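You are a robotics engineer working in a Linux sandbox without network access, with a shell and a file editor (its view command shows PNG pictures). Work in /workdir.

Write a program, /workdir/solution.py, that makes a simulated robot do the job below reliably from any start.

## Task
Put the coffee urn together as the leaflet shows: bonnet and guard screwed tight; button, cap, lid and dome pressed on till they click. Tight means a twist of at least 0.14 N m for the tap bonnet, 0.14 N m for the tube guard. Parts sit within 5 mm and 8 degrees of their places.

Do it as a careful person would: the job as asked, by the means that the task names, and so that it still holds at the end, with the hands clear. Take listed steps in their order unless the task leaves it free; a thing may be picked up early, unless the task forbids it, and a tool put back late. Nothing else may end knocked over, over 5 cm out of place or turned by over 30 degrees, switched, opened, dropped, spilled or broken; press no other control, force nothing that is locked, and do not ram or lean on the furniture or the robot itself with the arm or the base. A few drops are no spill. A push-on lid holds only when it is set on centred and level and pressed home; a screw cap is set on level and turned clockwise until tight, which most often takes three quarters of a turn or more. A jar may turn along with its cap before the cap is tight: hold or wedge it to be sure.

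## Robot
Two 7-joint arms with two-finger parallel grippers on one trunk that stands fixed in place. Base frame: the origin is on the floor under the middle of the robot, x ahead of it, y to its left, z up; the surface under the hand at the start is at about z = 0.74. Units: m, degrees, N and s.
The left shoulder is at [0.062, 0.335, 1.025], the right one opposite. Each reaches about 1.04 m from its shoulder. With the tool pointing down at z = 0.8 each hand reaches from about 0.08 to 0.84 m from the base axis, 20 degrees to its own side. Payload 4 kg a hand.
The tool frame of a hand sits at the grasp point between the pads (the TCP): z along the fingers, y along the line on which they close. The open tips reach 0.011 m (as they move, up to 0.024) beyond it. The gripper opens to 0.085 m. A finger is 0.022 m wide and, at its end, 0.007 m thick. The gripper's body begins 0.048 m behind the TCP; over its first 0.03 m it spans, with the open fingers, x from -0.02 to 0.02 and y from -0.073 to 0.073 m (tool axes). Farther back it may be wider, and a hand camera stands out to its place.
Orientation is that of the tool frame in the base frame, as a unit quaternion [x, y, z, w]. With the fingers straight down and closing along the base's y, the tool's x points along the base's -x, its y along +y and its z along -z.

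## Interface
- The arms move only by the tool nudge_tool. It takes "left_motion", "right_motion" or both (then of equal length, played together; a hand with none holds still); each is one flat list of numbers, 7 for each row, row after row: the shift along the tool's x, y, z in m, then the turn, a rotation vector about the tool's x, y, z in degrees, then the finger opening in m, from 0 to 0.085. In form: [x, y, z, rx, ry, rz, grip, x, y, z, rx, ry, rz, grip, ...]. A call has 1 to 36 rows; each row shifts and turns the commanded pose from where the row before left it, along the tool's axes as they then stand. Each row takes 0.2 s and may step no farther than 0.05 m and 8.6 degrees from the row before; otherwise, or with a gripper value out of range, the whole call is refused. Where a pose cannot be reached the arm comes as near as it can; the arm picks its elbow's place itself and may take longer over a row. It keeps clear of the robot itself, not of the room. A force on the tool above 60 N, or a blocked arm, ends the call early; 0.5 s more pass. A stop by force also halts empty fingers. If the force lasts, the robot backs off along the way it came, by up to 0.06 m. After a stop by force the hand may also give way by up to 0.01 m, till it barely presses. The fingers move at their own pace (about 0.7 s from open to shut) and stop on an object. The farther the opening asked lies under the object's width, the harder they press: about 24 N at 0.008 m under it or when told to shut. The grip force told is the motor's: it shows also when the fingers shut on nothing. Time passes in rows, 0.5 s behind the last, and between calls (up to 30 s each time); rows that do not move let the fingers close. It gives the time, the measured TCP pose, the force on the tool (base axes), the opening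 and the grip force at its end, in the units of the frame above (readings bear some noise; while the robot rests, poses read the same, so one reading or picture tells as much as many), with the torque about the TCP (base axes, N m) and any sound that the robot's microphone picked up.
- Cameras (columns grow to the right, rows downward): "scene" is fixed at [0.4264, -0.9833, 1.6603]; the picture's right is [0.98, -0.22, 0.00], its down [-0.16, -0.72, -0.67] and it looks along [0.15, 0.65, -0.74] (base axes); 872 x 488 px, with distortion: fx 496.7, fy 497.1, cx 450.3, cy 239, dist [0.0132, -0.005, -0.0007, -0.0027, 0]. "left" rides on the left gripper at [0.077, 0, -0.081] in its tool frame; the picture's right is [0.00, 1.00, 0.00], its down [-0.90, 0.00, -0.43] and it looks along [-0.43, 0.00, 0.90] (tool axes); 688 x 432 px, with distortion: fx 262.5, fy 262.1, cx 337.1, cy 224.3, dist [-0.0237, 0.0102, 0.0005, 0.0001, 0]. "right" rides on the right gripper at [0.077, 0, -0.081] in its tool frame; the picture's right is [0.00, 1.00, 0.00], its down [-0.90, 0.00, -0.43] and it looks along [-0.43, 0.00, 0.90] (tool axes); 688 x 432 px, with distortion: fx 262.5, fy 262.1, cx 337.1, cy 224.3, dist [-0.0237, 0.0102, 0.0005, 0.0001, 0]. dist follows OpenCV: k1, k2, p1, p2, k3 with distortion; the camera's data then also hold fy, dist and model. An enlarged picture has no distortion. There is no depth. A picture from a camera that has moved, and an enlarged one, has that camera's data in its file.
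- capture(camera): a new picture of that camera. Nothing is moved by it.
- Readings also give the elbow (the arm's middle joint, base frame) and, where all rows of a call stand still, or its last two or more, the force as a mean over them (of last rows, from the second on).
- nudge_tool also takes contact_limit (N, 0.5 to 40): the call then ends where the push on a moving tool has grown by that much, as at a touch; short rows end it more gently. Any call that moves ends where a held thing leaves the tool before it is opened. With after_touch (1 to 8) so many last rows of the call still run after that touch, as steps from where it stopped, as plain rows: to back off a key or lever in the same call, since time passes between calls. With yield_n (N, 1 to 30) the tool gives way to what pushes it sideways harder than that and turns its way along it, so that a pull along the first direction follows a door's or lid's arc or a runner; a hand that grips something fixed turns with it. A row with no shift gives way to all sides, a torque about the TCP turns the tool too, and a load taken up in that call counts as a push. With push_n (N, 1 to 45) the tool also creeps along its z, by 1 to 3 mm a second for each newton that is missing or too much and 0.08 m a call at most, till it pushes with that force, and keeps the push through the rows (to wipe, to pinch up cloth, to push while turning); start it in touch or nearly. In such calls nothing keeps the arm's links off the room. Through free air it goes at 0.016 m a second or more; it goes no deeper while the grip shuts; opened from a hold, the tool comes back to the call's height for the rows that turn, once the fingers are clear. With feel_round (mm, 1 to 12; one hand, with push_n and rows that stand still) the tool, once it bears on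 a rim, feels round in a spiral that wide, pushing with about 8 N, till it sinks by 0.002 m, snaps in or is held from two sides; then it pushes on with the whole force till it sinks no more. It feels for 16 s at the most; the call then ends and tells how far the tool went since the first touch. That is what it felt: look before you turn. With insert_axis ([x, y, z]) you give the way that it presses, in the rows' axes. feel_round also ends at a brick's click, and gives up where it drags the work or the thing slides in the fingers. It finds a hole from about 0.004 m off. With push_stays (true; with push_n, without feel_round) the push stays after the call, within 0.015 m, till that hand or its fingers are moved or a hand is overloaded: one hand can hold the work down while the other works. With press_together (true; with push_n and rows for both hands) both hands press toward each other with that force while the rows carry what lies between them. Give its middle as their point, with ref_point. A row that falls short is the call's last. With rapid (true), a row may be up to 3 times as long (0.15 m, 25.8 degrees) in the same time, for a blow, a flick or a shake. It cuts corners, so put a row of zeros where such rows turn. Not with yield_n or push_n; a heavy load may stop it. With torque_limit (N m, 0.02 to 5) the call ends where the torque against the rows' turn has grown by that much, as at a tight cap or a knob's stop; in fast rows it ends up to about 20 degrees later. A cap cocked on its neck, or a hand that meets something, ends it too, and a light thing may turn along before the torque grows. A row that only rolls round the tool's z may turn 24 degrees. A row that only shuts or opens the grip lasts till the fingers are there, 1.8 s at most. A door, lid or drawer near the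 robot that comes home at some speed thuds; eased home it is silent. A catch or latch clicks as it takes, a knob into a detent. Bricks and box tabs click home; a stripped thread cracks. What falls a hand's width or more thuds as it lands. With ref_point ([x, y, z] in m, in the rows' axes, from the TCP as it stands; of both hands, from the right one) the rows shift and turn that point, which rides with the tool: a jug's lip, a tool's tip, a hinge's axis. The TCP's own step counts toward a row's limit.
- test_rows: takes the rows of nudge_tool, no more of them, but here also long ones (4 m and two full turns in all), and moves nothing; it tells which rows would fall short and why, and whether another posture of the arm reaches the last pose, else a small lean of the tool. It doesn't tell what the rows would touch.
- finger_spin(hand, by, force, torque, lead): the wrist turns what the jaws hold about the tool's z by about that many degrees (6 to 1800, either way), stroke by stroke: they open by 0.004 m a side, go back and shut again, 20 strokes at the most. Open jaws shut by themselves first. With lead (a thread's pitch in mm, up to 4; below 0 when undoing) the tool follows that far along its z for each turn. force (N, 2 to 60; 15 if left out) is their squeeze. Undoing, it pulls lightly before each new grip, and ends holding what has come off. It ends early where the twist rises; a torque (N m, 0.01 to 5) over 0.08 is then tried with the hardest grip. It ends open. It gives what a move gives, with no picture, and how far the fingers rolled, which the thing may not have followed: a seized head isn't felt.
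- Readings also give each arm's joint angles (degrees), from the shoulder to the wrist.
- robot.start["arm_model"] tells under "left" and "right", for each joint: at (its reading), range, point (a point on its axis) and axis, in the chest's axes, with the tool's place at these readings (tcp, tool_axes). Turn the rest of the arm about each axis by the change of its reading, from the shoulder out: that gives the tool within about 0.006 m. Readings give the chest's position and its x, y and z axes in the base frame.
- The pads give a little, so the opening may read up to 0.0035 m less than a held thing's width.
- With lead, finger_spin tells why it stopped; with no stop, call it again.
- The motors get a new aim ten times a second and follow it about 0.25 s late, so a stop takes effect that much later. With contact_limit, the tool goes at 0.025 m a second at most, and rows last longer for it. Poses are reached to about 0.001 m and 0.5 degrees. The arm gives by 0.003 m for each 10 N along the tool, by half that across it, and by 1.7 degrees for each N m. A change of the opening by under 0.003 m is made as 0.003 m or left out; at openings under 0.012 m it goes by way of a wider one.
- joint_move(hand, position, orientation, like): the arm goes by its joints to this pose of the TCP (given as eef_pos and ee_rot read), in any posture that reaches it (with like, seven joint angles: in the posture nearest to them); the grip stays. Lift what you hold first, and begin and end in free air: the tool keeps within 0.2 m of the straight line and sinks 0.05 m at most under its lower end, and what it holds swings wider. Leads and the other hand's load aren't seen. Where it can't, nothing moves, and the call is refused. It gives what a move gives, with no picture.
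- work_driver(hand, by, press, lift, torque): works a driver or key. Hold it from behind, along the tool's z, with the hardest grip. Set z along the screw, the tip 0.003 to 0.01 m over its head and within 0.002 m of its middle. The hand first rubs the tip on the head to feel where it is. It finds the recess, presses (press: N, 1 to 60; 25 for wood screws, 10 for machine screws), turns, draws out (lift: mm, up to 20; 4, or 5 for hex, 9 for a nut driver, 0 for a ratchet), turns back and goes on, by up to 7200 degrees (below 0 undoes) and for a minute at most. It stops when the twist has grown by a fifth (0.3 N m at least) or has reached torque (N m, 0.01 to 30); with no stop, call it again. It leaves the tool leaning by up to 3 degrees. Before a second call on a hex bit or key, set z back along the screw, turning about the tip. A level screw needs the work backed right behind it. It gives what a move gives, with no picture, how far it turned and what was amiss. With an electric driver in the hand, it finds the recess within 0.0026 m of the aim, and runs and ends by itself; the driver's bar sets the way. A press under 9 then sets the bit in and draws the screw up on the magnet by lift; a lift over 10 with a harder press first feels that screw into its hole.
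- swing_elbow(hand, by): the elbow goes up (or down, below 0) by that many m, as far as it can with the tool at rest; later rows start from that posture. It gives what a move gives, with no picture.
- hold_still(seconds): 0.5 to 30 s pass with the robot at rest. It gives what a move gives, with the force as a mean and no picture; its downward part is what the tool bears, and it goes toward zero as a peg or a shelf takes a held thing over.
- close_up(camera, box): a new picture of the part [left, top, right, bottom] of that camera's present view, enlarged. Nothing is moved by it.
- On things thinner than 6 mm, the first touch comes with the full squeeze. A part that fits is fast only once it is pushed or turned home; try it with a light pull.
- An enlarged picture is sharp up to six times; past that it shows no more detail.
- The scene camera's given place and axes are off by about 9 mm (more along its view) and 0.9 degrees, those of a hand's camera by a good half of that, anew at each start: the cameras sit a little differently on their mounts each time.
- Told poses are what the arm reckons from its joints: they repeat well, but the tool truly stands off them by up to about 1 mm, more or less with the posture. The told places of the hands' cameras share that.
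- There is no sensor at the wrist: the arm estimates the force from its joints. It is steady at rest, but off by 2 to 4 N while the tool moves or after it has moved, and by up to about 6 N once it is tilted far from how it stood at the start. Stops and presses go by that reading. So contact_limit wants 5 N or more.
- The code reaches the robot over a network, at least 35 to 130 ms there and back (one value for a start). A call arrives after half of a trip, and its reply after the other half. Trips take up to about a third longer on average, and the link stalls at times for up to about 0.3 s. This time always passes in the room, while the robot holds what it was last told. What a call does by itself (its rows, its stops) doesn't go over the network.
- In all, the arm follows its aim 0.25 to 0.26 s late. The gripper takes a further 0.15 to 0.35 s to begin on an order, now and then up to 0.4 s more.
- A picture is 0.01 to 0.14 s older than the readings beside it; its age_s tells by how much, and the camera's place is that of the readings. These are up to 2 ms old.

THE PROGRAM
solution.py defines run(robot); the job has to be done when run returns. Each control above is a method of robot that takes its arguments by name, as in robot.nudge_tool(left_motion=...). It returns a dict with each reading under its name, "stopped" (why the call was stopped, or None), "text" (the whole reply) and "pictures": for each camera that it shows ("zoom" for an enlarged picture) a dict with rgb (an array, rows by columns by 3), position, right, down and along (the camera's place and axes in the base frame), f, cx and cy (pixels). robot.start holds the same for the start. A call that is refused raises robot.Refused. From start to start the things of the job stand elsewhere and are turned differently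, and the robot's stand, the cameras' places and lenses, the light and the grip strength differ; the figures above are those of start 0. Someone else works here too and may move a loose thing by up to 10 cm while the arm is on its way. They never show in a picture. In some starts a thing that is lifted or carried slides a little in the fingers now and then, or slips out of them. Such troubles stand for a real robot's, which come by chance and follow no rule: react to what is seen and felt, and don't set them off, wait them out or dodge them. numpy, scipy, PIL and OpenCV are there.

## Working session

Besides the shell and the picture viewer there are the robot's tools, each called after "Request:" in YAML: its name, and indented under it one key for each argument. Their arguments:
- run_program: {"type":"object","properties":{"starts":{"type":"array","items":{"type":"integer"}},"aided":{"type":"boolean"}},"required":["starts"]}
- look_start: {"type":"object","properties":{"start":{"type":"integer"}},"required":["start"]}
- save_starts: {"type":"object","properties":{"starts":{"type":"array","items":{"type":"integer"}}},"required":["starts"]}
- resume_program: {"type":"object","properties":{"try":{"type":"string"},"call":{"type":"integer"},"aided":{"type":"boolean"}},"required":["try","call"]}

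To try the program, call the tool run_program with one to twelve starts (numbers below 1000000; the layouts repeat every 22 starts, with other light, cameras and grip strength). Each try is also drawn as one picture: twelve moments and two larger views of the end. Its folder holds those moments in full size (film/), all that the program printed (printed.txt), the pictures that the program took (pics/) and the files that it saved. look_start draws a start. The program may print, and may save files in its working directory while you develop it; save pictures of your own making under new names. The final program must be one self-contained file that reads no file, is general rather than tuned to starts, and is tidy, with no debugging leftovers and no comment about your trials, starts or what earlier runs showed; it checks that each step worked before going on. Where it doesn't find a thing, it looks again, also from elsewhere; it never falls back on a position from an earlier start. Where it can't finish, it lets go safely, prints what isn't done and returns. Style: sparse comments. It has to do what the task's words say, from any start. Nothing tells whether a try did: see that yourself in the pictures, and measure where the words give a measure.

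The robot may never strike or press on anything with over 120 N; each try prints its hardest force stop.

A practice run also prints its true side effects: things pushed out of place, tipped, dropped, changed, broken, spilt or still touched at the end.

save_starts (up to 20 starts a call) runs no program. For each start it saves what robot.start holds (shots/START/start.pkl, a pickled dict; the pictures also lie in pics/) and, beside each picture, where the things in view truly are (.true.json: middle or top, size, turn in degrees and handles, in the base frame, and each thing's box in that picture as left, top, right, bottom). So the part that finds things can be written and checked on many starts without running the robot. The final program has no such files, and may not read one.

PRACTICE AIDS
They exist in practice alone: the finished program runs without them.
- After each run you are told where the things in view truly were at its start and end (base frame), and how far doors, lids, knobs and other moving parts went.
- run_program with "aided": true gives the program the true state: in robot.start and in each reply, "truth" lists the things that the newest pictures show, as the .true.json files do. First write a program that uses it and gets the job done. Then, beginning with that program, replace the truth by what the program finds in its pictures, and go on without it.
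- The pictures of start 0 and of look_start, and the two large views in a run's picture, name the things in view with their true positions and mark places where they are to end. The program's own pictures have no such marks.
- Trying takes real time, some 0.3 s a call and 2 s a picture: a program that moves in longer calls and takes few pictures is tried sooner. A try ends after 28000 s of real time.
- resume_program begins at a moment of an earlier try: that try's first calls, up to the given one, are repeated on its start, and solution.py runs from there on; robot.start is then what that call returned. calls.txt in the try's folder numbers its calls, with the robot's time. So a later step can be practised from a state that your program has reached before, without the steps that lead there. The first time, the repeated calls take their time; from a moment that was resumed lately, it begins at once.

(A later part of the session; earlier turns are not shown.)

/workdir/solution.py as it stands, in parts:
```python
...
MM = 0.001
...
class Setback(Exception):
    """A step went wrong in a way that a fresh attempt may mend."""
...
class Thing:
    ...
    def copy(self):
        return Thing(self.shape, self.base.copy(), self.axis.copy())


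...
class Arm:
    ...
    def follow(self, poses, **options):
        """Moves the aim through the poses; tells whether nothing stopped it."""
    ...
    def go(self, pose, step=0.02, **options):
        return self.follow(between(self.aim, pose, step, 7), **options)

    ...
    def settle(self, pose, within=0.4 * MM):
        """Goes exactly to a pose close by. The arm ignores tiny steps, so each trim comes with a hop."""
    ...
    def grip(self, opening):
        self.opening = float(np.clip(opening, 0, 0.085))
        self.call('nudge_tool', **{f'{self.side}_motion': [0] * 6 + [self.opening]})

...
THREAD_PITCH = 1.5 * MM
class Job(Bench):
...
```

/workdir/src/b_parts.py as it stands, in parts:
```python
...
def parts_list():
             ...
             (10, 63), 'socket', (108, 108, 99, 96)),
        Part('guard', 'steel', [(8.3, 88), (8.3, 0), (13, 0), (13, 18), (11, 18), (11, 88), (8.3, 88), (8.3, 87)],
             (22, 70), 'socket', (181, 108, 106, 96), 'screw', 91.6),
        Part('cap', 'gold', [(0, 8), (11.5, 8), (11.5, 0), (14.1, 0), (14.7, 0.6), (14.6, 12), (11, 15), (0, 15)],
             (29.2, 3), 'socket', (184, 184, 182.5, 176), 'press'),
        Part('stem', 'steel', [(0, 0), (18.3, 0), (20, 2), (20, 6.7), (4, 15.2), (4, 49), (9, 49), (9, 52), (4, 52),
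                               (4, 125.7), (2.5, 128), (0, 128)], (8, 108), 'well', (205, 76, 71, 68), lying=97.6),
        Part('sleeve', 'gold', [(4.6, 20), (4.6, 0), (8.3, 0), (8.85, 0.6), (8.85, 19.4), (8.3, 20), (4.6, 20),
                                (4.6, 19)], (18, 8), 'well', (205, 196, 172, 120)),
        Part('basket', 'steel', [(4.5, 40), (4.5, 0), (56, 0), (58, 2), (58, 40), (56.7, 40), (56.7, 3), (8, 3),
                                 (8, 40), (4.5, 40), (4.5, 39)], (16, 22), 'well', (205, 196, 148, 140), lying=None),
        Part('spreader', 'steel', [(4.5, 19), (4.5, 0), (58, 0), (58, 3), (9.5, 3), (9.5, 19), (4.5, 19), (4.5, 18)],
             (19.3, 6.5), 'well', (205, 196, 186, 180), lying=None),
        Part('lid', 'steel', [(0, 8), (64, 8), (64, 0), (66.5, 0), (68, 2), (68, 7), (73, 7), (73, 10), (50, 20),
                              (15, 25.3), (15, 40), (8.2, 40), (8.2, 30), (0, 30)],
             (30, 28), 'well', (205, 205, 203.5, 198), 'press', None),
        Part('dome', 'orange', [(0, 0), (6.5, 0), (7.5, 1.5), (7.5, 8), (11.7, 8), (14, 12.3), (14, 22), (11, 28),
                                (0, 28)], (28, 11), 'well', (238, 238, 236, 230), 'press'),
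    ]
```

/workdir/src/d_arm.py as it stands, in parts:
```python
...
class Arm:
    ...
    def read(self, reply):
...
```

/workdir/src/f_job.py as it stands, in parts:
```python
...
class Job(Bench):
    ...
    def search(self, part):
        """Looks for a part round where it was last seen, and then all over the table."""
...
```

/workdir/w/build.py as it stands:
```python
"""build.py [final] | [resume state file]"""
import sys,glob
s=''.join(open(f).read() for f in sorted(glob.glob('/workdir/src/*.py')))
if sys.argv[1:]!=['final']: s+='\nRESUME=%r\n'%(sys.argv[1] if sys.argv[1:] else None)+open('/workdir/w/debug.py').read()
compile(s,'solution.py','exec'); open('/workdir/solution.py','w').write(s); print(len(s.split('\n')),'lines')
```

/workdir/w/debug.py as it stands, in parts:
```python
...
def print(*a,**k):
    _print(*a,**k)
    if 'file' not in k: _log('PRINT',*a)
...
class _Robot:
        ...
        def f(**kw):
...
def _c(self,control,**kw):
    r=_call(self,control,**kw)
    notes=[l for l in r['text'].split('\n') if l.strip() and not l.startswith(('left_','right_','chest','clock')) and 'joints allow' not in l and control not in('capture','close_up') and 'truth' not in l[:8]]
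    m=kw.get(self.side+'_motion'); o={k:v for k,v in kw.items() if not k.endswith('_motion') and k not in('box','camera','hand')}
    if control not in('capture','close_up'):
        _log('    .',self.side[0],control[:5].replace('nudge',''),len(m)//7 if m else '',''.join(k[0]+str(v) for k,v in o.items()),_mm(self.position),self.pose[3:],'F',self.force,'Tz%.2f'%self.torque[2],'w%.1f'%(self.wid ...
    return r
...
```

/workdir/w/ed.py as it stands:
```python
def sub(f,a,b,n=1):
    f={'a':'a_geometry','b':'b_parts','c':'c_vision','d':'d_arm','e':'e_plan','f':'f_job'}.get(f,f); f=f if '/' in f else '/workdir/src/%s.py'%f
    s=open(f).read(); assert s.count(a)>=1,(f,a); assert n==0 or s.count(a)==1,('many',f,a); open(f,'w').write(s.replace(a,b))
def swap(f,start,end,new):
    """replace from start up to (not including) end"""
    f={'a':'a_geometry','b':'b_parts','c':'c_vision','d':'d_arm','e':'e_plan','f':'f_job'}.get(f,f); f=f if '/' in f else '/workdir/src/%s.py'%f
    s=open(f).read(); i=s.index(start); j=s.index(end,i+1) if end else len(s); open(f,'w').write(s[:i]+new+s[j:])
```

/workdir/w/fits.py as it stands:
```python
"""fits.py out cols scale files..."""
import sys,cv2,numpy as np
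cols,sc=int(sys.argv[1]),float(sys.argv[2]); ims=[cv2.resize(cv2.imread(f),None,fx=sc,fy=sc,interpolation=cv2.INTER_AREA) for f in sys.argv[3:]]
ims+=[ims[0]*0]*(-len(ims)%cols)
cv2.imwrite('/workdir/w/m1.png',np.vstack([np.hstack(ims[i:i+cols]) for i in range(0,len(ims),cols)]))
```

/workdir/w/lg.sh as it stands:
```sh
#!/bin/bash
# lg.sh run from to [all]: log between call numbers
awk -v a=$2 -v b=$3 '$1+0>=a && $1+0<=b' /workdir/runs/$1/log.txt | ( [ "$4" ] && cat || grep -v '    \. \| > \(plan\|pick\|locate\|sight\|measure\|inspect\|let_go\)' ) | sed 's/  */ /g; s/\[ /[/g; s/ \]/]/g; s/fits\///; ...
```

```bash
cd /workdir && W=150 w/lg.sh 018_start4 0 200 | grep -v "> install\|> insert\|STATE" | cut -d' ' -f1,3- | cut -c1-100; grep -n "heard\|TOUCH\|force on the tool" runs/018_start4/log.txt | sed 's/  */ /g' | cut -c1-200
```

```text
2 < plan right [-19.6 10.] None [26.6 10.]
5 fit 001_stem_locate q0.72 shift [-1. -0.5 0.] turn 0.0
5 < locate err [-0.7 -1.3 0.] tilt 0.0/0
13 fit 002_stem_measure_load q0.71 shift [-0.4 -1.7 0.2] turn 0.4
13 < measure_load err [-0.8 -1.9 0.5] tilt 0.3/0
14 fit 003_stem_sight q0.47 shift [0. -1.7 0.] turn 0.0
14 < sight urn err [0.4 -1.7] 0.5
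30 fit 004_stem_inspect q0.73 shift [0.5 0.3 -0.1] turn 0.0
30 < inspect err [-0.1 -1.4 -0.1] tilt 0.0/0
30 < plan right [97.3 10.] None [26.5 10.]
33 fit 005_sleeve_locate q0.57 shift [1.1 -0.8 0.] turn 0.0
33 < locate err [0. -1.5 0.] tilt 0.0/0
40 fit 006_sleeve_measure_load q0.83 shift [1. -0.1 0.9] turn 0.4
40 < measure_load err [-0.3 -1.4 0.7] tilt 0.2/0
41 fit 007_sleeve_sight q0.48 shift [-0.2 0.1 0.] turn 0.0
41 < sight urn err [0.2 -1.6] 0.5
52 TRUTH moved spacer sleeve [630. -51. 143.] 23.0 0 -> [631. -50. 131.] 28.0 0
55 fit 008_sleeve_inspect q0.76 shift [0.7 0.4 2.2] turn 0.0
55 < inspect err [-0.2 -1.1 1.2] tilt 0.0/0
55 < plan left [-13.6 10.] None [-34.2 10.]
58 fit 009_basket_locate q0.63 shift [-1.3 2.3 0.] turn 0.0
58 < locate err [1.8 1. 0.] tilt 0.0/0
68 fit 010_basket_measure_load q0.65 shift [-0.5 -0. -0.5] turn 0.0
68 < measure_load err [0.8 0.1 -0.1] tilt 0.2/0
69 fit 011_basket_sight q0.36 shift [0.8 1.1 0.] turn 0.0
69 < sight urn err [0.9 -0.5] 0.5
83 fit 012_basket_inspect q0.65 shift [-0.3 0.8 0.3] turn 0.0
83 < inspect err [1.6 0.3 -0.7] tilt 0.0/0
83 < plan left [-57.6 10.] None [-34.1 10.]
87 fit 013_spreader_locate q0.42 shift [-1.2 -0.9 0.] turn 0.0
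87 < locate err [2.2 -1. 0.5] tilt 0.0/0
99 fit 014_spreader_measure_load q0.30 shift [-0. -0.1 -1.] turn 3.3
99 fit 015_spreader_measure_load q0.70 shift [-0.9 1. -1.2] turn 0.4
99 < measure_load err [2.4 -0.6 2.3] tilt 0.5/0 cpu1.9
100 fit 016_spreader_sight q0.44 shift [-0.1 0.5 0.] turn 0.0
100 < sight urn err [0.8 0.] 0.5
114 fit 017_spreader_inspect q0.76 shift [0.6 -0.3 2.8] turn 0.0
114 < inspect err [2.4 -1.3 2.3] tilt 0.0/0
114 < plan left [-80.9 20.] None [-34.1 20.]
118 fit 018_lid_locate q0.51 shift [-1.6 1.4 0.] turn 0.0
118 < locate err [1.3 1.4 0.] tilt 0.0/0
127 fit 019_lid_measure_load q0.55 shift [0.1 -0. -0.6] turn 0.4
127 < measure_load err [0.7 0.1 -0.8] tilt 0.3/0
128 fit 020_lid_sight q0.34 shift [0.9 0.5 0.] turn 0.0
128 < sight urn err [1.7 0.5] 0.5
152 fit 021_lid_inspect q0.68 shift [0.4 -0.2 -0.3] turn 0.0
152 < inspect err [1. 0.3 -0.3] tilt 0.0/0
152 < plan left [22.3 20.] None [-34. 20.]
156 fit 022_dome_locate q0.41 shift [0.8 -1.4 0.] turn 0.0
156 < locate err [2.1 -0. 0.] tilt 0.0/0
165 fit 023_dome_measure_load q0.66 shift [-0.4 0.1 -1.7] turn 0.3
165 < measure_load err [0.9 -0.3 -3.2] tilt 0.3/1
166 fit 024_dome_sight q0.66 shift [0.4 -0.7 0.] turn 0.0
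166 < sight urn err [2.1 -0.2] 0.5
188 fit 025_dome_inspect q0.75 shift [0.1 0.2 -3.5] turn 0.0
188 < inspect err [1.2 0. -2.5] tilt 0.0/0
190 PRINT The urn is together.
119:79 t779 . l 5 c6 [629. -49.1 188.5] [-34.3 10. ] F [0.3 0.1 0.7] Tz-0.07 w15.5 b140.4 stopped in row 5 (left hand): the force on the tool changed by as much as was asked; the commanded pose now li
166:110 t821 . l 15 c6 [630.7 -50.2 218.9] [-34.1 9.3] F [0.3 1. 2.1] Tz0.01 w19.5 b182.7 stopped in row 15 (left hand): the force on the tool changed by as much as was asked; the commanded pose now l
206:135 t855 . l 9 c6 [628.8 -47.6 253.8] [-33.9 20. ] F [1.1 0.7 2.7] Tz-0.04 w29.0 b199.2 stopped in row 9 (left hand): the force on the tool changed by as much as was asked; the commanded pose now 
219:148 t865 . l 1 [628.7 -47.4 252.4] [-33.9 20.9] F [-2.3 5. 17.8] Tz-0.07 w29.0 b197.9 heard: snap
270:184 t906 . l 1 [629.3 -47.9 265.9] [-33.9 20.6] F [-1.5 2.9 16.7] Tz-0.03 w27.7 b227.8 heard: snap
```

View /workdir/runs/018_start4/film.png

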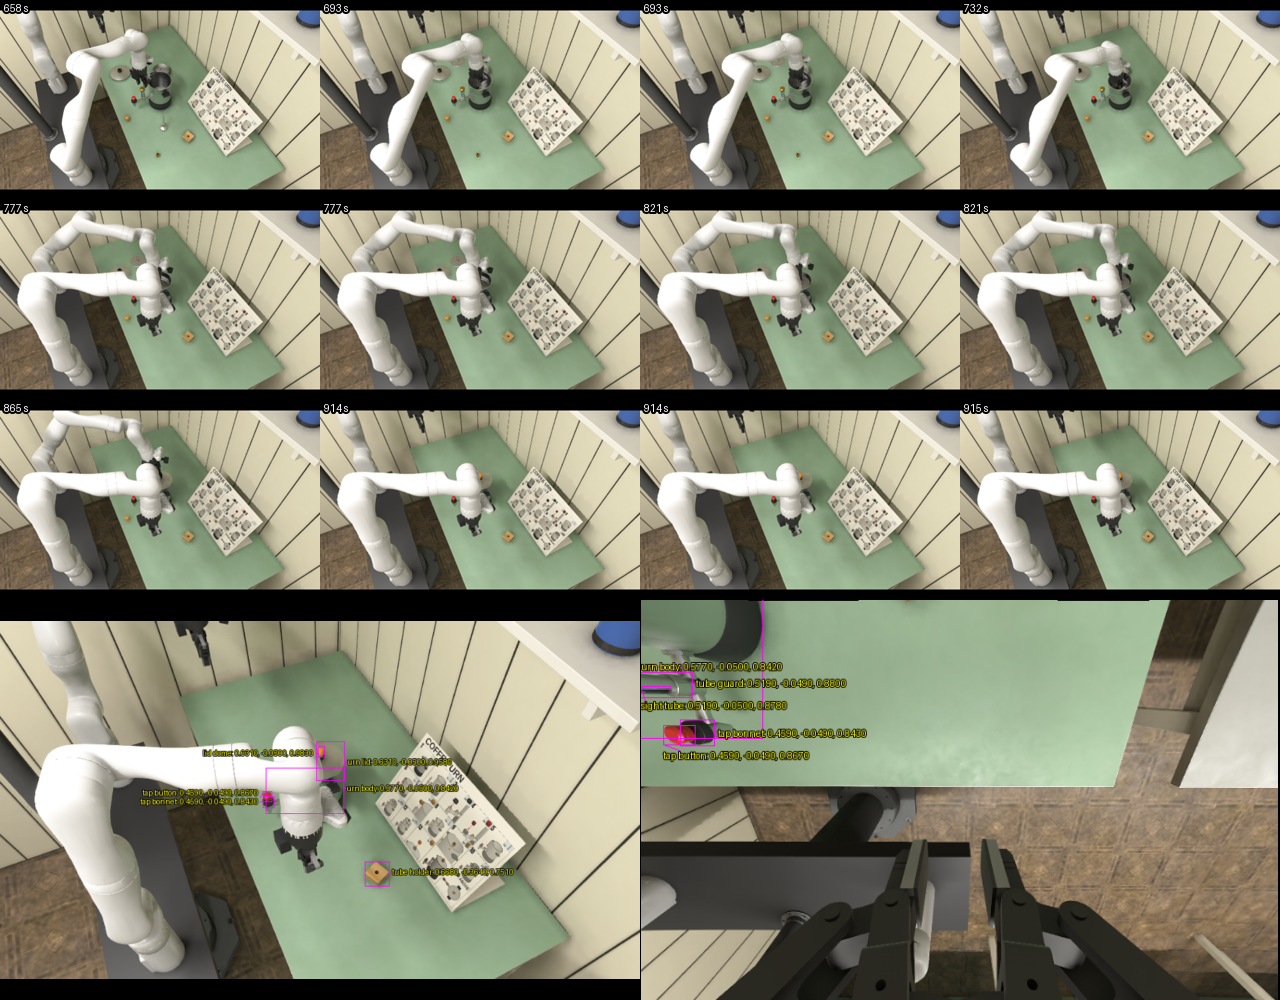

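```bash
cd /workdir && python3 w/fits.py 3 0.8 runs/018_start4/fits/{013,015,017,018,020,021,022,023,025}_*.jpg
```

```text
(no output)
```

View /workdir/w/m1.png

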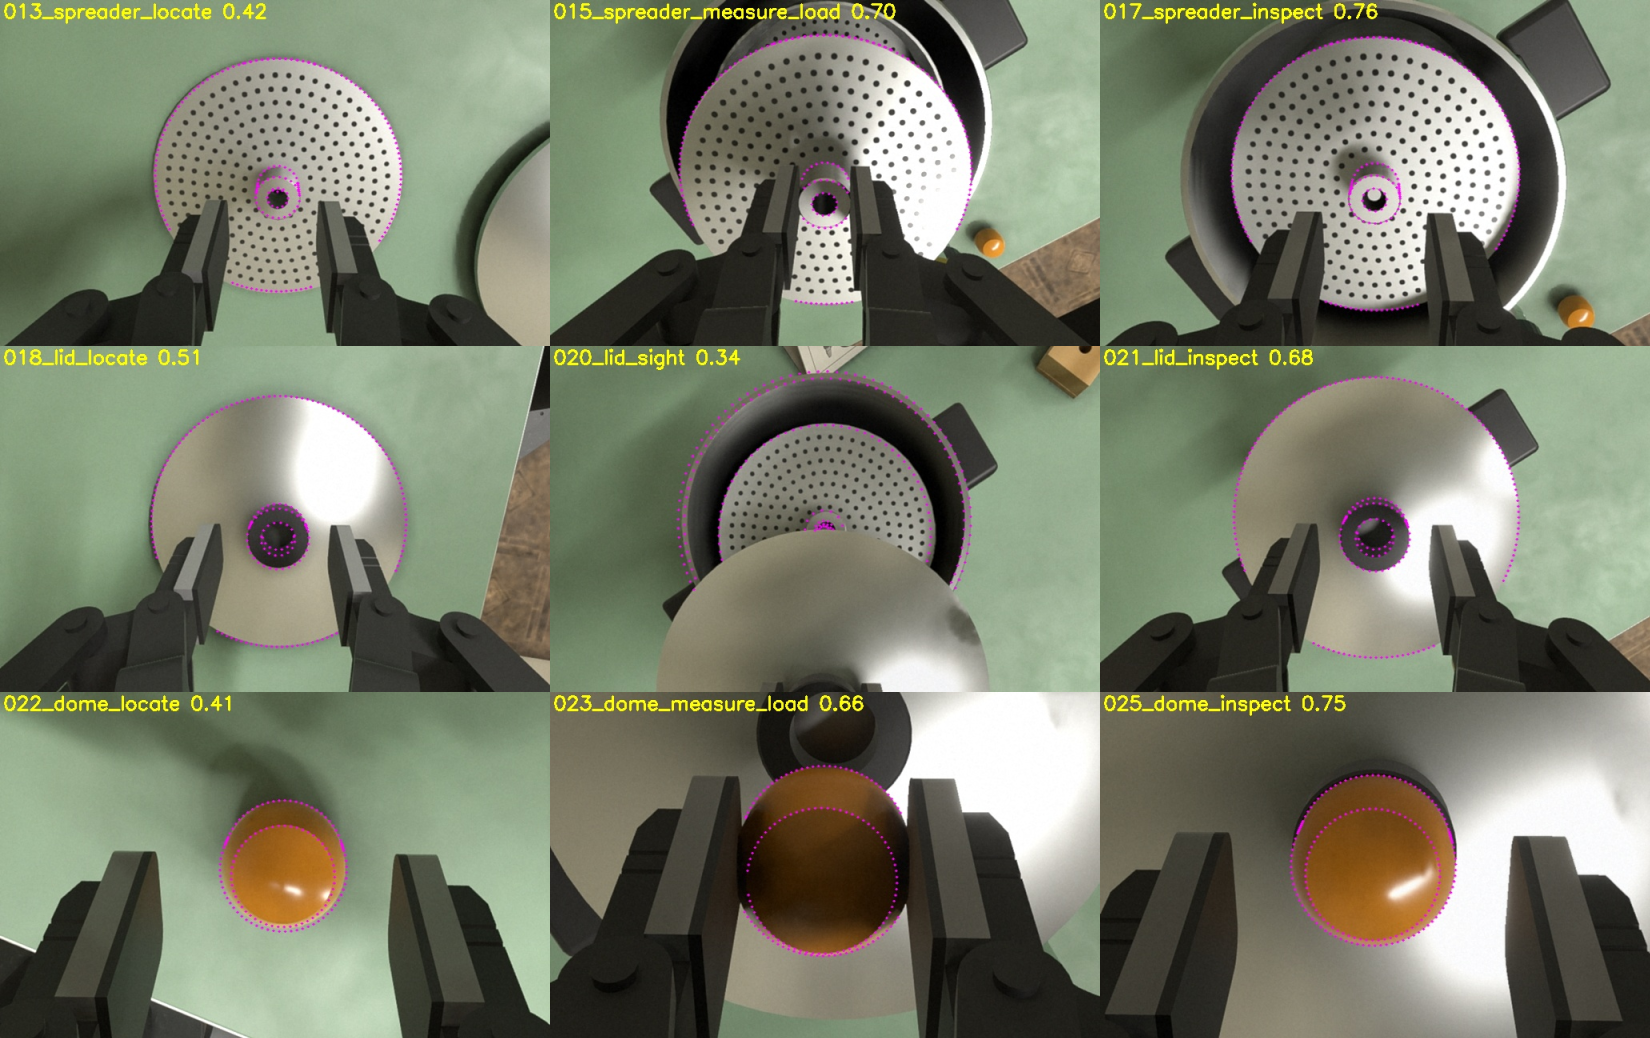

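```bash
cd /workdir && python3 - <<'E'
exec(open('/workdir/w/ed.py').read())
sub('b',"(205, 196, 172, 120)","(205, 196, 172, 121)")
sub('b',"(205, 196, 148, 140)","(205, 196, 149, 141)")
sub('b',"(205, 196, 186, 180)","(205, 196, 188, 181.5)")
sub('b',"(238, 238, 236, 230)","(238, 238, 235, 228.5)")
E
python3 w/build.py
```

```text
1608 lines
```

Request:
run_program:
  starts: [0,1,2,3,5,6,7]
  aided: true

```text
start 0: the program ran to its end; ended at 845 s after 513 calls; force stops 0; side effects: none; picture: runs/019_start0/film.png
truly, at the start (base frame, m): urn body middle [0.642, -0.22, 0.842], turned 96.0 degrees; tap plunger middle [0.48, 0.033, 0.765], turned -32.0 degrees; sight tube middle [0.741, -0.58, 0.787], turned -103.0 degrees; pump stem middle [0.544, -0.442, 0.804], turned 113.0 degrees; spacer sleeve middle [0.525, -0.592, 0.75], turned 69.0 degrees; coffee basket middle [0.711, 0.007, 0.76], turned -75.0 degrees; spreader plate middle [0.751, 0.188, 0.749], turned 33.0 degrees; tap bonnet middle [0.659, -0.413, 0.747], turned -20.0 degrees; tap button middle [0.518, -0.501, 0.749], turned 1.0 degrees; tube guard middle [0.429, -0.183, 0.752], turned 114.0 degrees; guard cap middle [0.425, -0.385, 0.747], turned 116.0 degrees; urn lid middle [0.51, 0.166, 0.76], turned 10.0 degrees; lid dome middle [0.531, -0.017, 0.754], turned 85.0 degrees; tube holder middle [0.741, -0.58, 0.751], turned -103.0 degrees
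truly, at the end (base frame, m): urn body middle [0.644, -0.222, 0.842], turned 93.0 degrees; tap plunger middle [0.763, -0.217, 0.843], turned -125.0 degrees; pump stem middle [0.591, -0.225, 0.872], turned 137.0 degrees; coffee basket middle [0.591, -0.225, 0.901], turned -92.0 degrees; spreader plate middle [0.59, -0.225, 0.93], turned 67.0 degrees; tap bonnet middle [0.763, -0.216, 0.843], turned 39.0 degrees; tap button middle [0.763, -0.217, 0.867], turned -30.0 degrees; tube guard middle [0.703, -0.219, 0.88], turned 55.0 degrees; guard cap middle [0.703, -0.219, 0.924], turned 29.0 degrees; urn lid middle [0.591, -0.225, 0.958], turned -27.0 degrees; lid dome middle [0.591, -0.225, 0.983], turned 63.0 degrees
The urn is together.
calls 513, robot time 844, cpu 40, mem 377 MB

start 1: the program ran to its end; ended at 907 s after 557 calls; force stops 0; side effects: none; picture: runs/019_start1/film.png
truly, at the start (base frame, m): urn body middle [0.686, -0.174, 0.842], turned -83.0 degrees; tap plunger middle [0.754, -0.346, 0.765], turned 158.0 degrees; sight tube middle [0.604, -0.343, 0.787], turned -104.0 degrees; pump stem middle [0.501, -0.365, 0.804], turned 14.0 degrees; spacer sleeve middle [0.707, -0.366, 0.75], turned 68.0 degrees; coffee basket middle [0.674, 0.106, 0.76], turned -102.0 degrees; spreader plate middle [0.923, 0.215, 0.749], turned 113.0 degrees; tap bonnet middle [0.624, -0.457, 0.747], turned 44.0 degrees; tap button middle [0.476, -0.187, 0.749], turned -148.0 degrees; tube guard middle [0.522, 0.04, 0.752], turned 176.0 degrees; guard cap middle [0.683, -0.432, 0.747], turned 123.0 degrees; urn lid middle [0.613, 0.353, 0.76], turned -44.0 degrees; lid dome middle [0.653, -0.017, 0.754], turned 62.0 degrees; tube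 holder middle [0.604, -0.343, 0.751], turned -104.0 degrees
truly, at the end (base frame, m): urn body middle [0.684, -0.172, 0.842], turned -85.0 degrees; tap plunger middle [0.565, -0.183, 0.843], turned 141.0 degrees; sight tube middle [0.626, -0.177, 0.878], turned -89.0 degrees; pump stem middle [0.737, -0.167, 0.872], turned 92.0 degrees; spacer sleeve middle [0.737, -0.167, 0.871], turned 100.0 degrees; coffee basket middle [0.736, -0.167, 0.901], turned -141.0 degrees; spreader plate middle [0.736, -0.168, 0.93], turned -23.0 degrees; tap bonnet middle [0.566, -0.183, 0.843], turned 22.0 degrees; tap button middle [0.565, -0.183, 0.867], turned -137.0 degrees; tube guard middle [0.625, -0.177, 0.88], turned -104.0 degrees; guard cap middle [0.625, -0.177, 0.924], turned 148.0 degrees; urn lid middle [0.737, -0.167, 0.958], turned -122.0 degrees; lid dome middle [0.737, -0.167, 0.983], turned 92.0 degrees; tube holder middle [0.604, -0.343, 0.751], turned -104.0 degrees
Trying again: the spreader is not where it was.
Trying again: the spreader is not where it was.
Trying again: the spreader is not where it was.
Trying again: the spreader is not where it was.
The urn is together.
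calls 557, robot time 907, cpu 44, mem 379 MB

start 2: the program ran to its end; ended at 811 s after 459 calls; force stops 0; side effects: none; picture: runs/019_start2/film.png
truly, at the start (base frame, m): urn body middle [0.595, -0.092, 0.842], turned -81.0 degrees; tap plunger middle [0.506, -0.265, 0.765], turned -104.0 degrees; sight tube middle [0.602, -0.303, 0.787], turned -81.0 degrees; pump stem middle [0.449, -0.517, 0.804], turned 118.0 degrees; spacer sleeve middle [0.388, -0.155, 0.75], turned -118.0 degrees; coffee basket middle [0.649, 0.12, 0.76], turned 5.0 degrees; spreader plate middle [0.675, 0.386, 0.749], turned -153.0 degrees; tap bonnet middle [0.576, -0.375, 0.747], turned -142.0 degrees; tap button middle [0.402, -0.306, 0.749], turned 23.0 degrees; tube guard middle [0.541, 0.111, 0.752], turned 88.0 degrees; guard cap middle [0.596, -0.436, 0.747], turned 119.0 degrees; urn lid middle [0.472, 0.396, 0.76], turned -68.0 degrees; lid dome middle [0.381, 0.036, 0.754], turned -62.0 degrees; tube holder middle [0.602, -0.303, 0.751], turned -81.0 degrees
truly, at the end (base frame, m): urn body middle [0.591, -0.096, 0.842], turned -82.0 degrees; tap plunger middle [0.473, -0.113, 0.843], turned -77.0 degrees; sight tube middle [0.533, -0.105, 0.878], turned -74.0 degrees; spacer sleeve middle [0.645, -0.088, 0.871], turned -49.0 degrees; coffee basket middle [0.645, -0.089, 0.901], turned 49.0 degrees; spreader plate middle [0.675, 0.386, 0.749], turned -153.0 degrees; tap bonnet middle [0.473, -0.113, 0.843], turned -101.0 degrees; tap button middle [0.473, -0.113, 0.867], turned 76.0 degrees; tube guard middle [0.533, -0.105, 0.88], turned 27.0 degrees; guard cap middle [0.533, -0.105, 0.924], turned 156.0 degrees; urn lid middle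 [0.472, 0.396, 0.76], turned -68.0 degrees; lid dome middle [0.381, 0.036, 0.754], turned -62.0 degrees; tube holder middle [0.602, -0.303, 0.751], turned -81.0 degrees
Trying again: the spreader is not where it was.
Trying again: the spreader is not where it was.
Trying again: the spreader is not where it was.
Trying again: the spreader is not where it was.
Trying again: the spreader is not where it was.
Trying again: the spreader is not where it was.
Trying again: the spreader is not where it was.
Trying again: the spreader is not where it was.
Trying again: the spreader is not where it was.
Trying again: the spreader is not where it was.
Trying again: the spreader is not where it was.
Trying again: the spreader is not where it was.
Stopping: the spreader could not be fitted.
Not done: spreader, lid, dome.
calls 459, robot time 811, cpu 44, mem 389 MB

start 3: the program ran to its end; ended at 1170 s after 764 calls; force stops 0; side effects: none; picture: runs/019_start3/film.png
truly, at the start (base frame, m): urn body middle [0.532, -0.239, 0.842], turned -85.0 degrees; tap plunger middle [0.659, -0.461, 0.765], turned 127.0 degrees; sight tube middle [0.539, -0.494, 0.787], turned -60.0 degrees; pump stem middle [0.679, -0.396, 0.804], turned 102.0 degrees; spacer sleeve middle [0.477, -0.499, 0.75], turned 100.0 degrees; coffee basket middle [0.656, -0.034, 0.76], turned 91.0 degrees; spreader plate middle [0.77, 0.191, 0.749], turned 168.0 degrees; tap bonnet middle [0.403, -0.579, 0.747], turned 156.0 degrees; tap button middle [0.545, -0.574, 0.749], turned -117.0 degrees; tube guard middle [0.402, -0.441, 0.752], turned -111.0 degrees; guard cap middle [0.465, -0.612, 0.747], turned 54.0 degrees; urn lid middle [0.452, 0.139, 0.76], turned -125.0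 degrees; lid dome middle [0.431, -0.051, 0.754], turned -57.0 degrees; tube holder middle [0.539, -0.494, 0.751], turned -60.0 degrees
truly, at the end (base frame, m): urn body middle [0.531, -0.239, 0.842], turned -85.0 degrees; sight tube middle [0.473, -0.244, 0.878], turned -28.0 degrees; coffee basket middle [0.584, -0.235, 0.901], turned 77.0 degrees; spreader plate middle [0.584, -0.234, 0.93], turned 168.0 degrees; tap bonnet middle [0.413, -0.249, 0.843], turned -126.0 degrees; tap button middle [0.413, -0.249, 0.867], turned -77.0 degrees; tube guard middle [0.472, -0.244, 0.882], turned 117.0 degrees; guard cap middle [0.472, -0.244, 0.925], turned 101.0 degrees; urn lid middle [0.584, -0.234, 0.958], turned -151.0 degrees; lid dome middle [0.584, -0.234, 0.983], turned -84.0 degrees; tube holder middle [0.539, -0.494, 0.751], turned -60.0 degrees
Trying again: the stem does not go in.
Trying again: the stem does not go in.
The urn is together.
calls 764, robot time 1170, cpu 47, mem 384 MB

start 5: the program ran to its end; ended at 62 s after 25 calls; force stops 0; side effects: none; picture: runs/019_start5/film.png
truly, at the start (base frame, m): urn body middle [0.62, -0.09, 0.842], turned 94.0 degrees; tap plunger middle [0.542, -0.329, 0.765], turned 26.0 degrees; sight tube middle [0.542, -0.409, 0.787], turned -93.0 degrees; pump stem middle [0.406, -0.103, 0.804], turned -109.0 degrees; spacer sleeve middle [0.684, -0.4, 0.75], turned 133.0 degrees; coffee basket middle [0.63, 0.135, 0.76], turned -122.0 degrees; spreader plate middle [0.666, 0.332, 0.749], turned 14.0 degrees; tap bonnet middle [0.475, -0.258, 0.747], turned 10.0 degrees; tap button middle [0.681, -0.477, 0.749], turned 141.0 degrees; tube guard middle [0.646, -0.344,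 0.752], turned -95.0 degrees; guard cap middle [0.416, -0.196, 0.747], turned -68.0 degrees; urn lid middle [0.414, 0.317, 0.76], turned 141.0 degrees; lid dome middle [0.435, 0.057, 0.754], turned -10.0 degrees; tube holder middle [0.542, -0.409, 0.751], turned -93.0 degrees
truly, at the end (base frame, m): urn body middle [0.62, -0.09, 0.842], turned 94.0 degrees; tap plunger middle [0.542, -0.329, 0.765], turned 26.0 degrees; sight tube middle [0.542, -0.409, 0.787], turned -93.0 degrees; pump stem middle [0.406, -0.103, 0.804], turned -109.0 degrees; spacer sleeve middle [0.684, -0.4, 0.75], turned 133.0 degrees; coffee basket middle [0.63, 0.135, 0.76], turned -122.0 degrees; spreader plate middle [0.666, 0.332, 0.749], turned 14.0 degrees; tap bonnet middle [0.475, -0.258, 0.747], turned 10.0 degrees; tap button middle [0.681, -0.477, 0.749], turned 141.0 degrees; tube guard middle [0.646, -0.344, 0.752], turned -95.0 degrees; guard cap middle [0.416, -0.196, 0.747], turned -68.0 degrees; urn lid middle [0.414, 0.317, 0.76], turned 141.0 degrees; lid dome middle [0.435, 0.057, 0.754], turned -10.0 degrees; tube holder middle [0.542, -0.409, 0.751], turned -93.0 degrees
Trying again: no hand can bring the plunger to the urn.
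Trying again: no hand can bring the plunger to the urn.
Trying again: no hand can bring the plunger to the urn.
Trying again: no hand can bring the plunger to the urn.
Trying again: no hand can bring the plunger to the urn.
Trying again: no hand can bring the plunger to the urn.
Trying again: no hand can bring the plunger to the urn.
Trying again: no hand can bring the plunger to the urn.
Trying again: no hand can bring the plunger to the urn.
Trying again: no hand can bring the plunger to the urn.
Trying again: no hand can bring the plunger to the urn.
Trying again: no hand can bring the plunger to the urn.
Stopping: the plunger could not be fitted.
Not done: plunger, bonnet, button, sight tube, guard, cap, stem, sleeve, basket, spreader, lid, dome.
calls 25, robot time 62, cpu 21, mem 390 MB

start 6: the program ran to its end; ended at 325 s after 184 calls; force stops 0; side effects: none; picture: runs/019_start6/film.png
truly, at the start (base frame, m): urn body middle [0.62, -0.262, 0.842], turned -96.0 degrees; tap plunger middle [0.493, -0.434, 0.765], turned -37.0 degrees; sight tube middle [0.683, -0.552, 0.787], turned -106.0 degrees; pump stem middle [0.441, -0.387, 0.804], turned 98.0 degrees; spacer sleeve middle [0.412, -0.288, 0.75], turned 168.0 degrees; coffee basket middle [0.612, -0.031, 0.76], turned -78.0 degrees; spreader plate middle [0.635, 0.173, 0.749], turned -52.0 degrees; tap bonnet middle [0.644, -0.624, 0.747], turned -172.0 degrees; tap button middle [0.728, -0.481, 0.749], turned -160.0 degrees; tube guard middle [0.49, -0.677, 0.752], turned 124.0 degrees; guard cap middle [0.567, -0.527, 0.747], turned -72.0 degrees; urn lid middle [0.455, 0.187, 0.76], turned 86.0 degrees; lid dome middle [0.377, -0.069, 0.754], turned -177.0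 degrees
truly, at the end (base frame, m): urn body middle [0.619, -0.262, 0.842], turned -97.0 degrees; tap plunger middle [0.502, -0.247, 0.843], turned 31.0 degrees; sight tube middle [0.561, -0.255, 0.878], turned -77.0 degrees; pump stem middle [0.441, -0.387, 0.804], turned 98.0 degrees; spacer sleeve middle [0.412, -0.288, 0.75], turned 168.0 degrees; coffee basket middle [0.612, -0.031, 0.76], turned -78.0 degrees; spreader plate middle [0.635, 0.173, 0.749], turned -52.0 degrees; tap bonnet middle [0.501, -0.247, 0.843], turned -120.0 degrees; tap button middle [0.502, -0.247, 0.867], turned -92.0 degrees; tube guard middle [0.407, -0.106, 0.752], turned 65.0 degrees; guard cap middle [0.567, -0.527, 0.747], turned -72.0 degrees; urn lid middle [0.455, 0.187, 0.76], turned 86.0 degrees; lid dome middle [0.377, -0.069, 0.754], turned -177.0 degrees
Trying again: the right hand was held up on its way.
Trying again: the right hand was held up on its way.
Trying again: the right hand was held up on its way.
Trying again: the right hand was held up on its way.
Trying again: the right hand was held up on its way.
Trying again: the right hand was held up on its way.
Trying again: the right hand was held up on its way.
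Trying again: the right hand was held up on its way.
Trying again: the right hand was held up on its way.
Trying again: the right hand was held up on its way.
Trying again: the right hand was held up on its way.
Trying again: the right hand was held up on its way.
Stopping: the guard could not be fitted.
Not done: guard, cap, stem, sleeve, basket, spreader, lid, dome.
calls 184, robot time 325, cpu 27, mem 382 MB

start 7: the program ran to its end; ended at 877 s after 546 calls; force stops 0; side effects: none; picture: runs/019_start7/film.png
truly, at the start (base frame, m): urn body middle [0.691, -0.149, 0.842], turned -93.0 degrees; tap plunger middle [0.578, -0.415, 0.765], turned 136.0 degrees; sight tube middle [0.605, -0.497, 0.787], turned -55.0 degrees; pump stem middle [0.504, -0.196, 0.804], turned -146.0 degrees; spacer sleeve middle [0.687, -0.341, 0.75], turned 5.0 degrees; coffee basket middle [0.748, 0.088, 0.76], turned -114.0 degrees; spreader plate middle [0.742, 0.275, 0.749], turned 47.0 degrees; tap bonnet middle [0.493, -0.377, 0.747], turned -151.0 degrees; tap button middle [0.444, -0.216, 0.749], turned 87.0 degrees; tube guard middle [0.451, -0.503, 0.752], turned 20.0 degrees; guard cap middle [0.696, -0.437, 0.747], turned -154.0 degrees; urn lid middle [0.495, 0.234, 0.76], turned -85.0 degrees; lid dome middle [0.623, 0.013, 0.754], turned 101.0 degrees; tube holder middle [0.605, -0.497, 0.751], turned -55.0 degrees
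truly, at the end (base frame, m): urn body middle [0.69, -0.15, 0.842], turned -92.0 degrees; tap plunger middle [0.571, -0.145, 0.843], turned -179.0 degrees; sight tube middle [0.631, -0.148, 0.878], turned -34.0 degrees; pump stem middle [0.743, -0.152, 0.872], turned -89.0 degrees; spacer sleeve middle [0.743, -0.152, 0.871], turned -40.0 degrees; coffee basket middle [0.743, -0.152, 0.901], turned -131.0 degrees; spreader plate middle [0.743, -0.153, 0.93], turned -142.0 degrees; tap bonnet middle [0.571, -0.145, 0.843], turned -105.0 degrees; tap button middle [0.571, -0.145, 0.867], turned 61.0 degrees; tube guard middle [0.631, -0.148, 0.88], turned 121.0 degrees; guard cap middle [0.631, -0.148, 0.924], turned -126.0 degrees; urn lid middle [0.743, -0.153, 0.958], turned -152.0 degrees; lid dome middle [0.743, -0.153, 0.983], turned 129.0 degrees; tube holder middle [0.605, -0.497, 0.751], turned -55.0 degrees
Trying again: the spreader is not where it was.
Trying again: the spreader is not where it was.
Trying again: the spreader is not where it was.
Trying again: the spreader is not where it was.
Trying again: the spreader is not where it was.
The urn is together.
calls 546, robot time 877, cpu 46, mem 407 MB
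```

```bash
cd /workdir; grep -h "< survey" runs/019_start*/log.txt | sed 's/  */ /g; s/mounts.*//' | cut -c1-260; echo; n=$(grep -m1 "> tighten guard" runs/019_start3/log.txt | cut -d' ' -f1); W=150 w/lg.sh 019_start3 $n $((n+200)) all | awk '/> install cap/{exit} {print}' | cut -d' ' -f1,5- | sed 's/F \[[^]]*\]//' | cut -c1-90 | tail -22; echo; grep -B3 -m2 "held up" runs/019_start6/log.txt | sed 's/  */ /g'| cut -c1-300
```

```text
23 t37 < survey STATE 23 urn err [ 0.7 -4.5] -1.0 area [ 390. 1110. -885. 500.] plun:1 bonn:1 butt:1 sigh:1 guar:2 cap:1 stem:0 slee:1 bask:1 spre:1 lid:1 dome:1 
23 t34 < survey STATE 23 urn err [ 1.4 -2.5] 1.0 area [ 440. 1155. -745. 650.] plun:1 bonn:1 butt:1 sigh:1 guar:2 cap:1 stem:1 slee:1 bask:0 spre:2 lid:1 dome:1 
23 t37 < survey STATE 23 urn err [ 2.7 -6.3] -4.0 area [ 345. 1050. -735. 640.] plun:0 bonn:1 butt:1 sigh:1 guar:3 cap:1 stem:0 slee:0 bask:2 spre:1 lid:2 dome:1 
23 t36 < survey STATE 23 urn err [0.2 4.4] -1.0 area [ 340. 1050. -895. 490.] plun:1 bonn:1 butt:1 sigh:1 guar:2 cap:1 stem:1 slee:1 bask:2 spre:1 lid:1 dome:1 
23 t37 < survey STATE 23 urn err [-7.1 -1.3] 2.0 area [ 340. 1050. -750. 650.] plun:654 bonn:1 butt:2 sigh:2 guar:1 cap:1 stem:0 slee:2 bask:1 spre:2 lid:1 dome:1 
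23 t35 < survey STATE 23 urn err [2.3 2.5] 2.0 area [ 340. 1060. -905. 495.] plun:2 bonn:2 butt:3 sigh:2 guar:2 cap:2 stem:1 slee:2 bask:24 spre:2 lid:1 dome:2 
23 t36 < survey STATE 23 urn err [6.1 1.8] 0.0 area [ 390. 1095. -840. 535.] plun:0 bonn:1 butt:1 sigh:1 guar:1 cap:1 stem:0 slee:1 bask:2 spre:1 lid:1 dome:0 

239 1 [473.2 -245.8 194.6] [102.7 10.]  Tz0.03 w21.2 
240 24 t0.22 [471.8 -244.1 194.2] [-17. 10.1]  Tz0.19 w21.2 TORQUE17
241 2 [471.8 -244. 194.1] [-23.7 10.1]  Tz0.19 w21.2 
242 1 [471.7 -243.4 192.5] [-23.7 10.1]  Tz0.10 w31.7 
243 1 [471.4 -243.8 192.5] [-23.8 10.1]  Tz0.08 w21.2 
244 8 t0.22 [472.3 -243. 192.2] [-77.4 10.]  Tz0.09 w21.2 
245 1 [472.3 -243.1 192.1] [-77.4 10.]  Tz0.06 w31.7 
246 24 [473.1 -245.7 193.9] [102.7 10.]  Tz0.17 w31.7 q-14,25,-26 
247 1 [473.1 -245.9 194.1] [102.7 10.]  Tz0.16 w21.2 
248 24 t0.22 [472.7 -242.7 193.] [-77.3 10.]  Tz-0.07 w21.2 
249 1 [472.7 -242.7 193.] [-77.3 10.]  Tz-0.05 w31.7 
250 24 [472.6 -245.8 194.5] [102.9 10.1]  Tz-0.02 w31.7 q-14,25,-26 
251 1 [472.8 -245.8 194.8] [102.8 10.1]  Tz-0.05 w21.2 
252 24 t0.22 [472.7 -245.8 194.8] [97. 10.1]  Tz0.15 w21.2 TORQUE3
253 2 [472.7 -245.8 194.7] [90.2 10.1]  Tz0.10 w21.2 
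254 1 [473.3 -245.5 193.4] [90.2 10.1]  Tz-0.05 w31.7 
255 1 [472.8 -245.8 193.4] [90.3 10.2]  Tz0.19 w21.2 
256 23 t0.22 [472.4 -242.8 192.9] [-77.4 10.]  Tz0.01 w21.2 
257 1 [472.7 -242.8 193.5] [-77.4 10.]  Tz-0.16 w31.7 
258 1 [472.6 -242.9 193.3] [-77.4 10.]  Tz-0.16 w31.7 
259 3 [472.6 -243.1 224.6] [-77.4 9.9]  Tz0.00 w31.7 
259 STATE 259 cpu8.6

162 t293 > set_down right 
163 t297 . r 12 [ 414.7 -424.2 261.2] [ 62.1 -11.3] F [ 0.8 0.9 -0.5] Tz-0.08 w22.1 b203.6 q47,51,106 
164 t301 . r 19 [441.8 -61.4 153. ] [-15.5 39.6] F [-0.6 -1.4 1. ] Tz0.23 w22.1 b58.4 q93,106,137 right hand out of reach, approached as far as the arm can: row 16 (row 16: joint 7 at its end (1 is at the shoulder); short by 0.016 m and 4.0 degrees)
164 t301 PRINT Trying again: the right hand was held up on its way.
164 t301 > insert right guard 
165 t302 . r 12 [447. -70.9 161.5] [-17. 40.] F [0.3 0. 0.2] Tz0.17 w22.1 b66.9 q87,109,143 right hand out of reach, approached as far as the arm can: row 1 (row 1: joint 7 at its end (1 is at the shoulder); short by 0.01 m and 2.0 degrees)
165 t302 PRINT Trying again: the right hand was held up on its way.
```

```bash
cd /workdir; cat > w/twist.py <<'E'
import re,sys,glob
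num=r'-?\d+\.?\d*'
for fn in sys.argv[1:]:
    on=None; out=[]
    for l in open(fn+'/log.txt'):
        m=re.search(r'> tighten (\w+)',l)
        if m: on=m.group(1); prev=None; out=[]
        if on and ('< install' in l or 'PRINT' in l): print(fn[5:],on[:4],' '.join(out)); on=None
        m=re.search(r' \. .*?\[(.*?)\] \[(.*?)\] F .*Tz(%s) w(%s)'%(num,num),l)
        if on and m:
            yaw=float(m.group(2).split()[0]); tz=float(m.group(3)); w=float(m.group(4))
            if prev and w>prev[2]+5: out.append('%.0f/%.0f'%(10*(prev[0]-yaw),100*(prev[1]-tz)))
            prev=yaw,tz,w
E
python3 w/twist.py runs/015_start* runs/019_start*
```

```text
015_start0 bonn 2/7 0/5 1/0 0/-4 1/3 0/4 5/5 2/-16 5/39
015_start4 bonn 0/1 0/0 0/4 2/-15 -1/3 0/1 0/-3 5/24
015_start4 guar 0/1 0/0 0/0 -1/1 -5/-7 1/3 1/1 7/21 5/26
015_start9 bonn 0/1 0/2 0/7 -1/0 0/-4 4/6 6/32
019_start0 bonn 0/0 0/1 0/-1 0/-10 2/11 0/-4 0/13 1/3 -1/22 7/14 10/35
019_start0 guar 2/2 0/14 1/10 0/-5 0/-2 -1/4 0/-6 6/15 0/15
019_start1 bonn 1/-1 0/-6 0/3 0/-1 0/-5 1/-2 0/1 0/2 0/2 0/3 0/24 11/47
019_start1 guar 0/0 0/0 0/-2 0/2 0/-1 0/17 5/34
019_start2 bonn 0/-2 0/-11 2/17 -5/-6 1/-1 0/1 1/4 0/27
019_start2 guar 1/-8 1/-2 0/-2 0/-8 1/-1 0/33
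019_start3 bonn 0/-4 0/3 0/0 1/-2 0/2 0/6 0/11 6/17 -1/40
019_start3 guar 0/-6 0/0 0/-3 0/9 0/3 0/-2 0/15 0/17
019_start6 bonn -1/-9 0/1 0/-2 0/-1 0/0 0/29 -3/45
019_start7 bonn -5/18 0/-10 0/-2 -1/3 0/6 1/4 0/5 0/3 0/3 0/24
019_start7 guar 0/5 0/-1 0/5 0/12 0/11 0/0 0/-2 0/5 0/3 0/3 0/15 4/32
```

```bash
cd /workdir; python3 - <<'E'
exec(open('/workdir/w/ed.py').read())
sub('/workdir/w/debug.py',"'Tz%.2f'%self.torque[2],","'Tz%.2f'%self.torque[2],'T7%+.2f'%(-self.torque@self.axes[:,2]),")
E
cat > w/twist.py <<'E'
import re,sys,glob
num=r'[-+]?\d+\.?\d*'
for fn in sys.argv[1:]:
    on=None; out=[]
    for l in open(fn+'/log.txt'):
        m=re.search(r'> tighten (\w+)',l)
        if m: on=m.group(1); prev=None; out=[]; tot=0
        if on and ('< install' in l or 'PRINT' in l): print(fn[5:],on[:4],' '.join(out)); on=None
        m=re.search(r' \. .*?\[(.*?)\] \[(.*?)\] F .*Tz(%s) T7(%s) w(%s)'%(num,num,num),l)
        if on and m:
            yaw=float(m.group(2).split()[0]); tz=float(m.group(3)); t7=float(m.group(4)); w=float(m.group(5))
            if prev and abs(w-prev[2])<3 and w<(25 if on=='guard' else 35): tot+=prev[0]-yaw
            if prev and w>prev[2]+5: out.append('%.0f:%.0f/%.0f(%.0f)'%(tot,100*(prev[1]-tz),100*(prev[3]-t7),100*prev[3]))
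            prev=yaw,tz,w,t7
E
grep STATE runs/019_start3/log.txt | cut -c1-40 | head -7
cat > w/exp.py <<'E'

def _screw(arm, part, sweep):
    helix, angles, turned = sweep.copy(), sweep[0, 3] - sweep[:, 3], 0
    helix[:, 2] -= THREAD_PITCH * angles / 360 + 0.7 * MM * np.minimum(angles / 15, 1)
    arm.settle(sweep[0], 0.6 * MM); n=0
    while turned < 1700 and n<22:
        n+=1
        arm.grip(part.width - 0.009)
        before = arm.aim[3]
        if not arm.follow(helix[:-1][helix[:-1, 3] < before - 0.1], torque_limit=0.3):
            arm.go(np.array([np.interp(sweep[0, 3] - arm.aim[3] + 7, angles, column) for column in helix.T]))
        turned = turned + before - arm.aim[3]
        arm.grip(part.width + 0.010)
        if arm.aim[3] < helix[-3, 3]:
            arm.follow(sweep[sweep[:, 3] > arm.aim[3] + 0.1][::-1])
            arm.settle(sweep[0], 1.2 * MM)
    return True
Job.screw=staticmethod(_screw)
_inst=Job.install
def _i(j,p):
    _inst(j,p)
    if p.name=='guard': raise Setback('enough')
Job.install=_i
E
python3 w/build.py /workdir/runs/019_start3/$(ls runs/019_start3 | grep state_ | sort -t_ -k2 -n | sed -n 2p); cat w/exp.py >> solution.py
```

```text
23 t36 < survey STATE 23 urn err [0.2 4.
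44 t85 < install STATE 44 cpu1.3
120 t244 < install STATE 120 cpu1.9
145 t278 < install STATE 145 cpu1.4
167 t305 < install STATE 167 cpu1.0
259 t472 < install STATE 259 cpu8.6
283 t501 < install STATE 283 cpu1.1
1608 lines
```

Request:
resume_program:
  try: "019_start3"
  call: 44
  aided: true

```text
start 3: the program ran to its end; ended at 679 s after 321 calls; force stops 0; side effects: none; picture: runs/020_start3/film.png
truly, at the start (base frame, m): urn body middle [0.532, -0.239, 0.842], turned -85.0 degrees; tap plunger middle [0.659, -0.461, 0.765], turned 127.0 degrees; sight tube middle [0.539, -0.494, 0.787], turned -60.0 degrees; pump stem middle [0.679, -0.396, 0.804], turned 102.0 degrees; spacer sleeve middle [0.477, -0.499, 0.75], turned 100.0 degrees; coffee basket middle [0.656, -0.034, 0.76], turned 91.0 degrees; spreader plate middle [0.77, 0.191, 0.749], turned 168.0 degrees; tap bonnet middle [0.403, -0.579, 0.747], turned 156.0 degrees; tap button middle [0.545, -0.574, 0.749], turned -117.0 degrees; tube guard middle [0.402, -0.441, 0.752], turned -111.0 degrees; guard cap middle [0.465, -0.612, 0.747], turned 54.0 degrees; urn lid middle [0.452, 0.139, 0.76], turned -125.0 degrees; lid dome middle [0.431, -0.051, 0.754], turned -57.0 degrees; tube holder middle [0.539, -0.494, 0.751], turned -60.0 degrees
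truly, at the end (base frame, m): urn body middle [0.531, -0.24, 0.842], turned -90.0 degrees; sight tube middle [0.472, -0.24, 0.878], turned -30.0 degrees; pump stem middle [0.679, -0.396, 0.804], turned 102.0 degrees; spacer sleeve middle [0.477, -0.499, 0.75], turned 100.0 degrees; coffee basket middle [0.656, -0.034, 0.76], turned 91.0 degrees; spreader plate middle [0.77, 0.191, 0.749], turned 168.0 degrees; tap bonnet middle [0.412, -0.24, 0.843], turned -131.0 degrees; tap button middle [0.412, -0.24, 0.867], turned -78.0 degrees; tube guard middle [0.472, -0.24, 0.88], turned 115.0 degrees; guard cap middle [0.465, -0.612, 0.747], turned 54.0 degrees; urn lid middle [0.452, 0.139, 0.76], turned -125.0 degrees; lid dome middle [0.431, -0.051, 0.754], turned -57.0 degrees; tube holder middle [0.539, -0.494, 0.751], turned -60.0 degrees
Stopping: enough.
Not done: cap, stem, sleeve, basket, spreader, lid, dome.
calls 321, robot time 679, cpu 14, mem 152 MB
```

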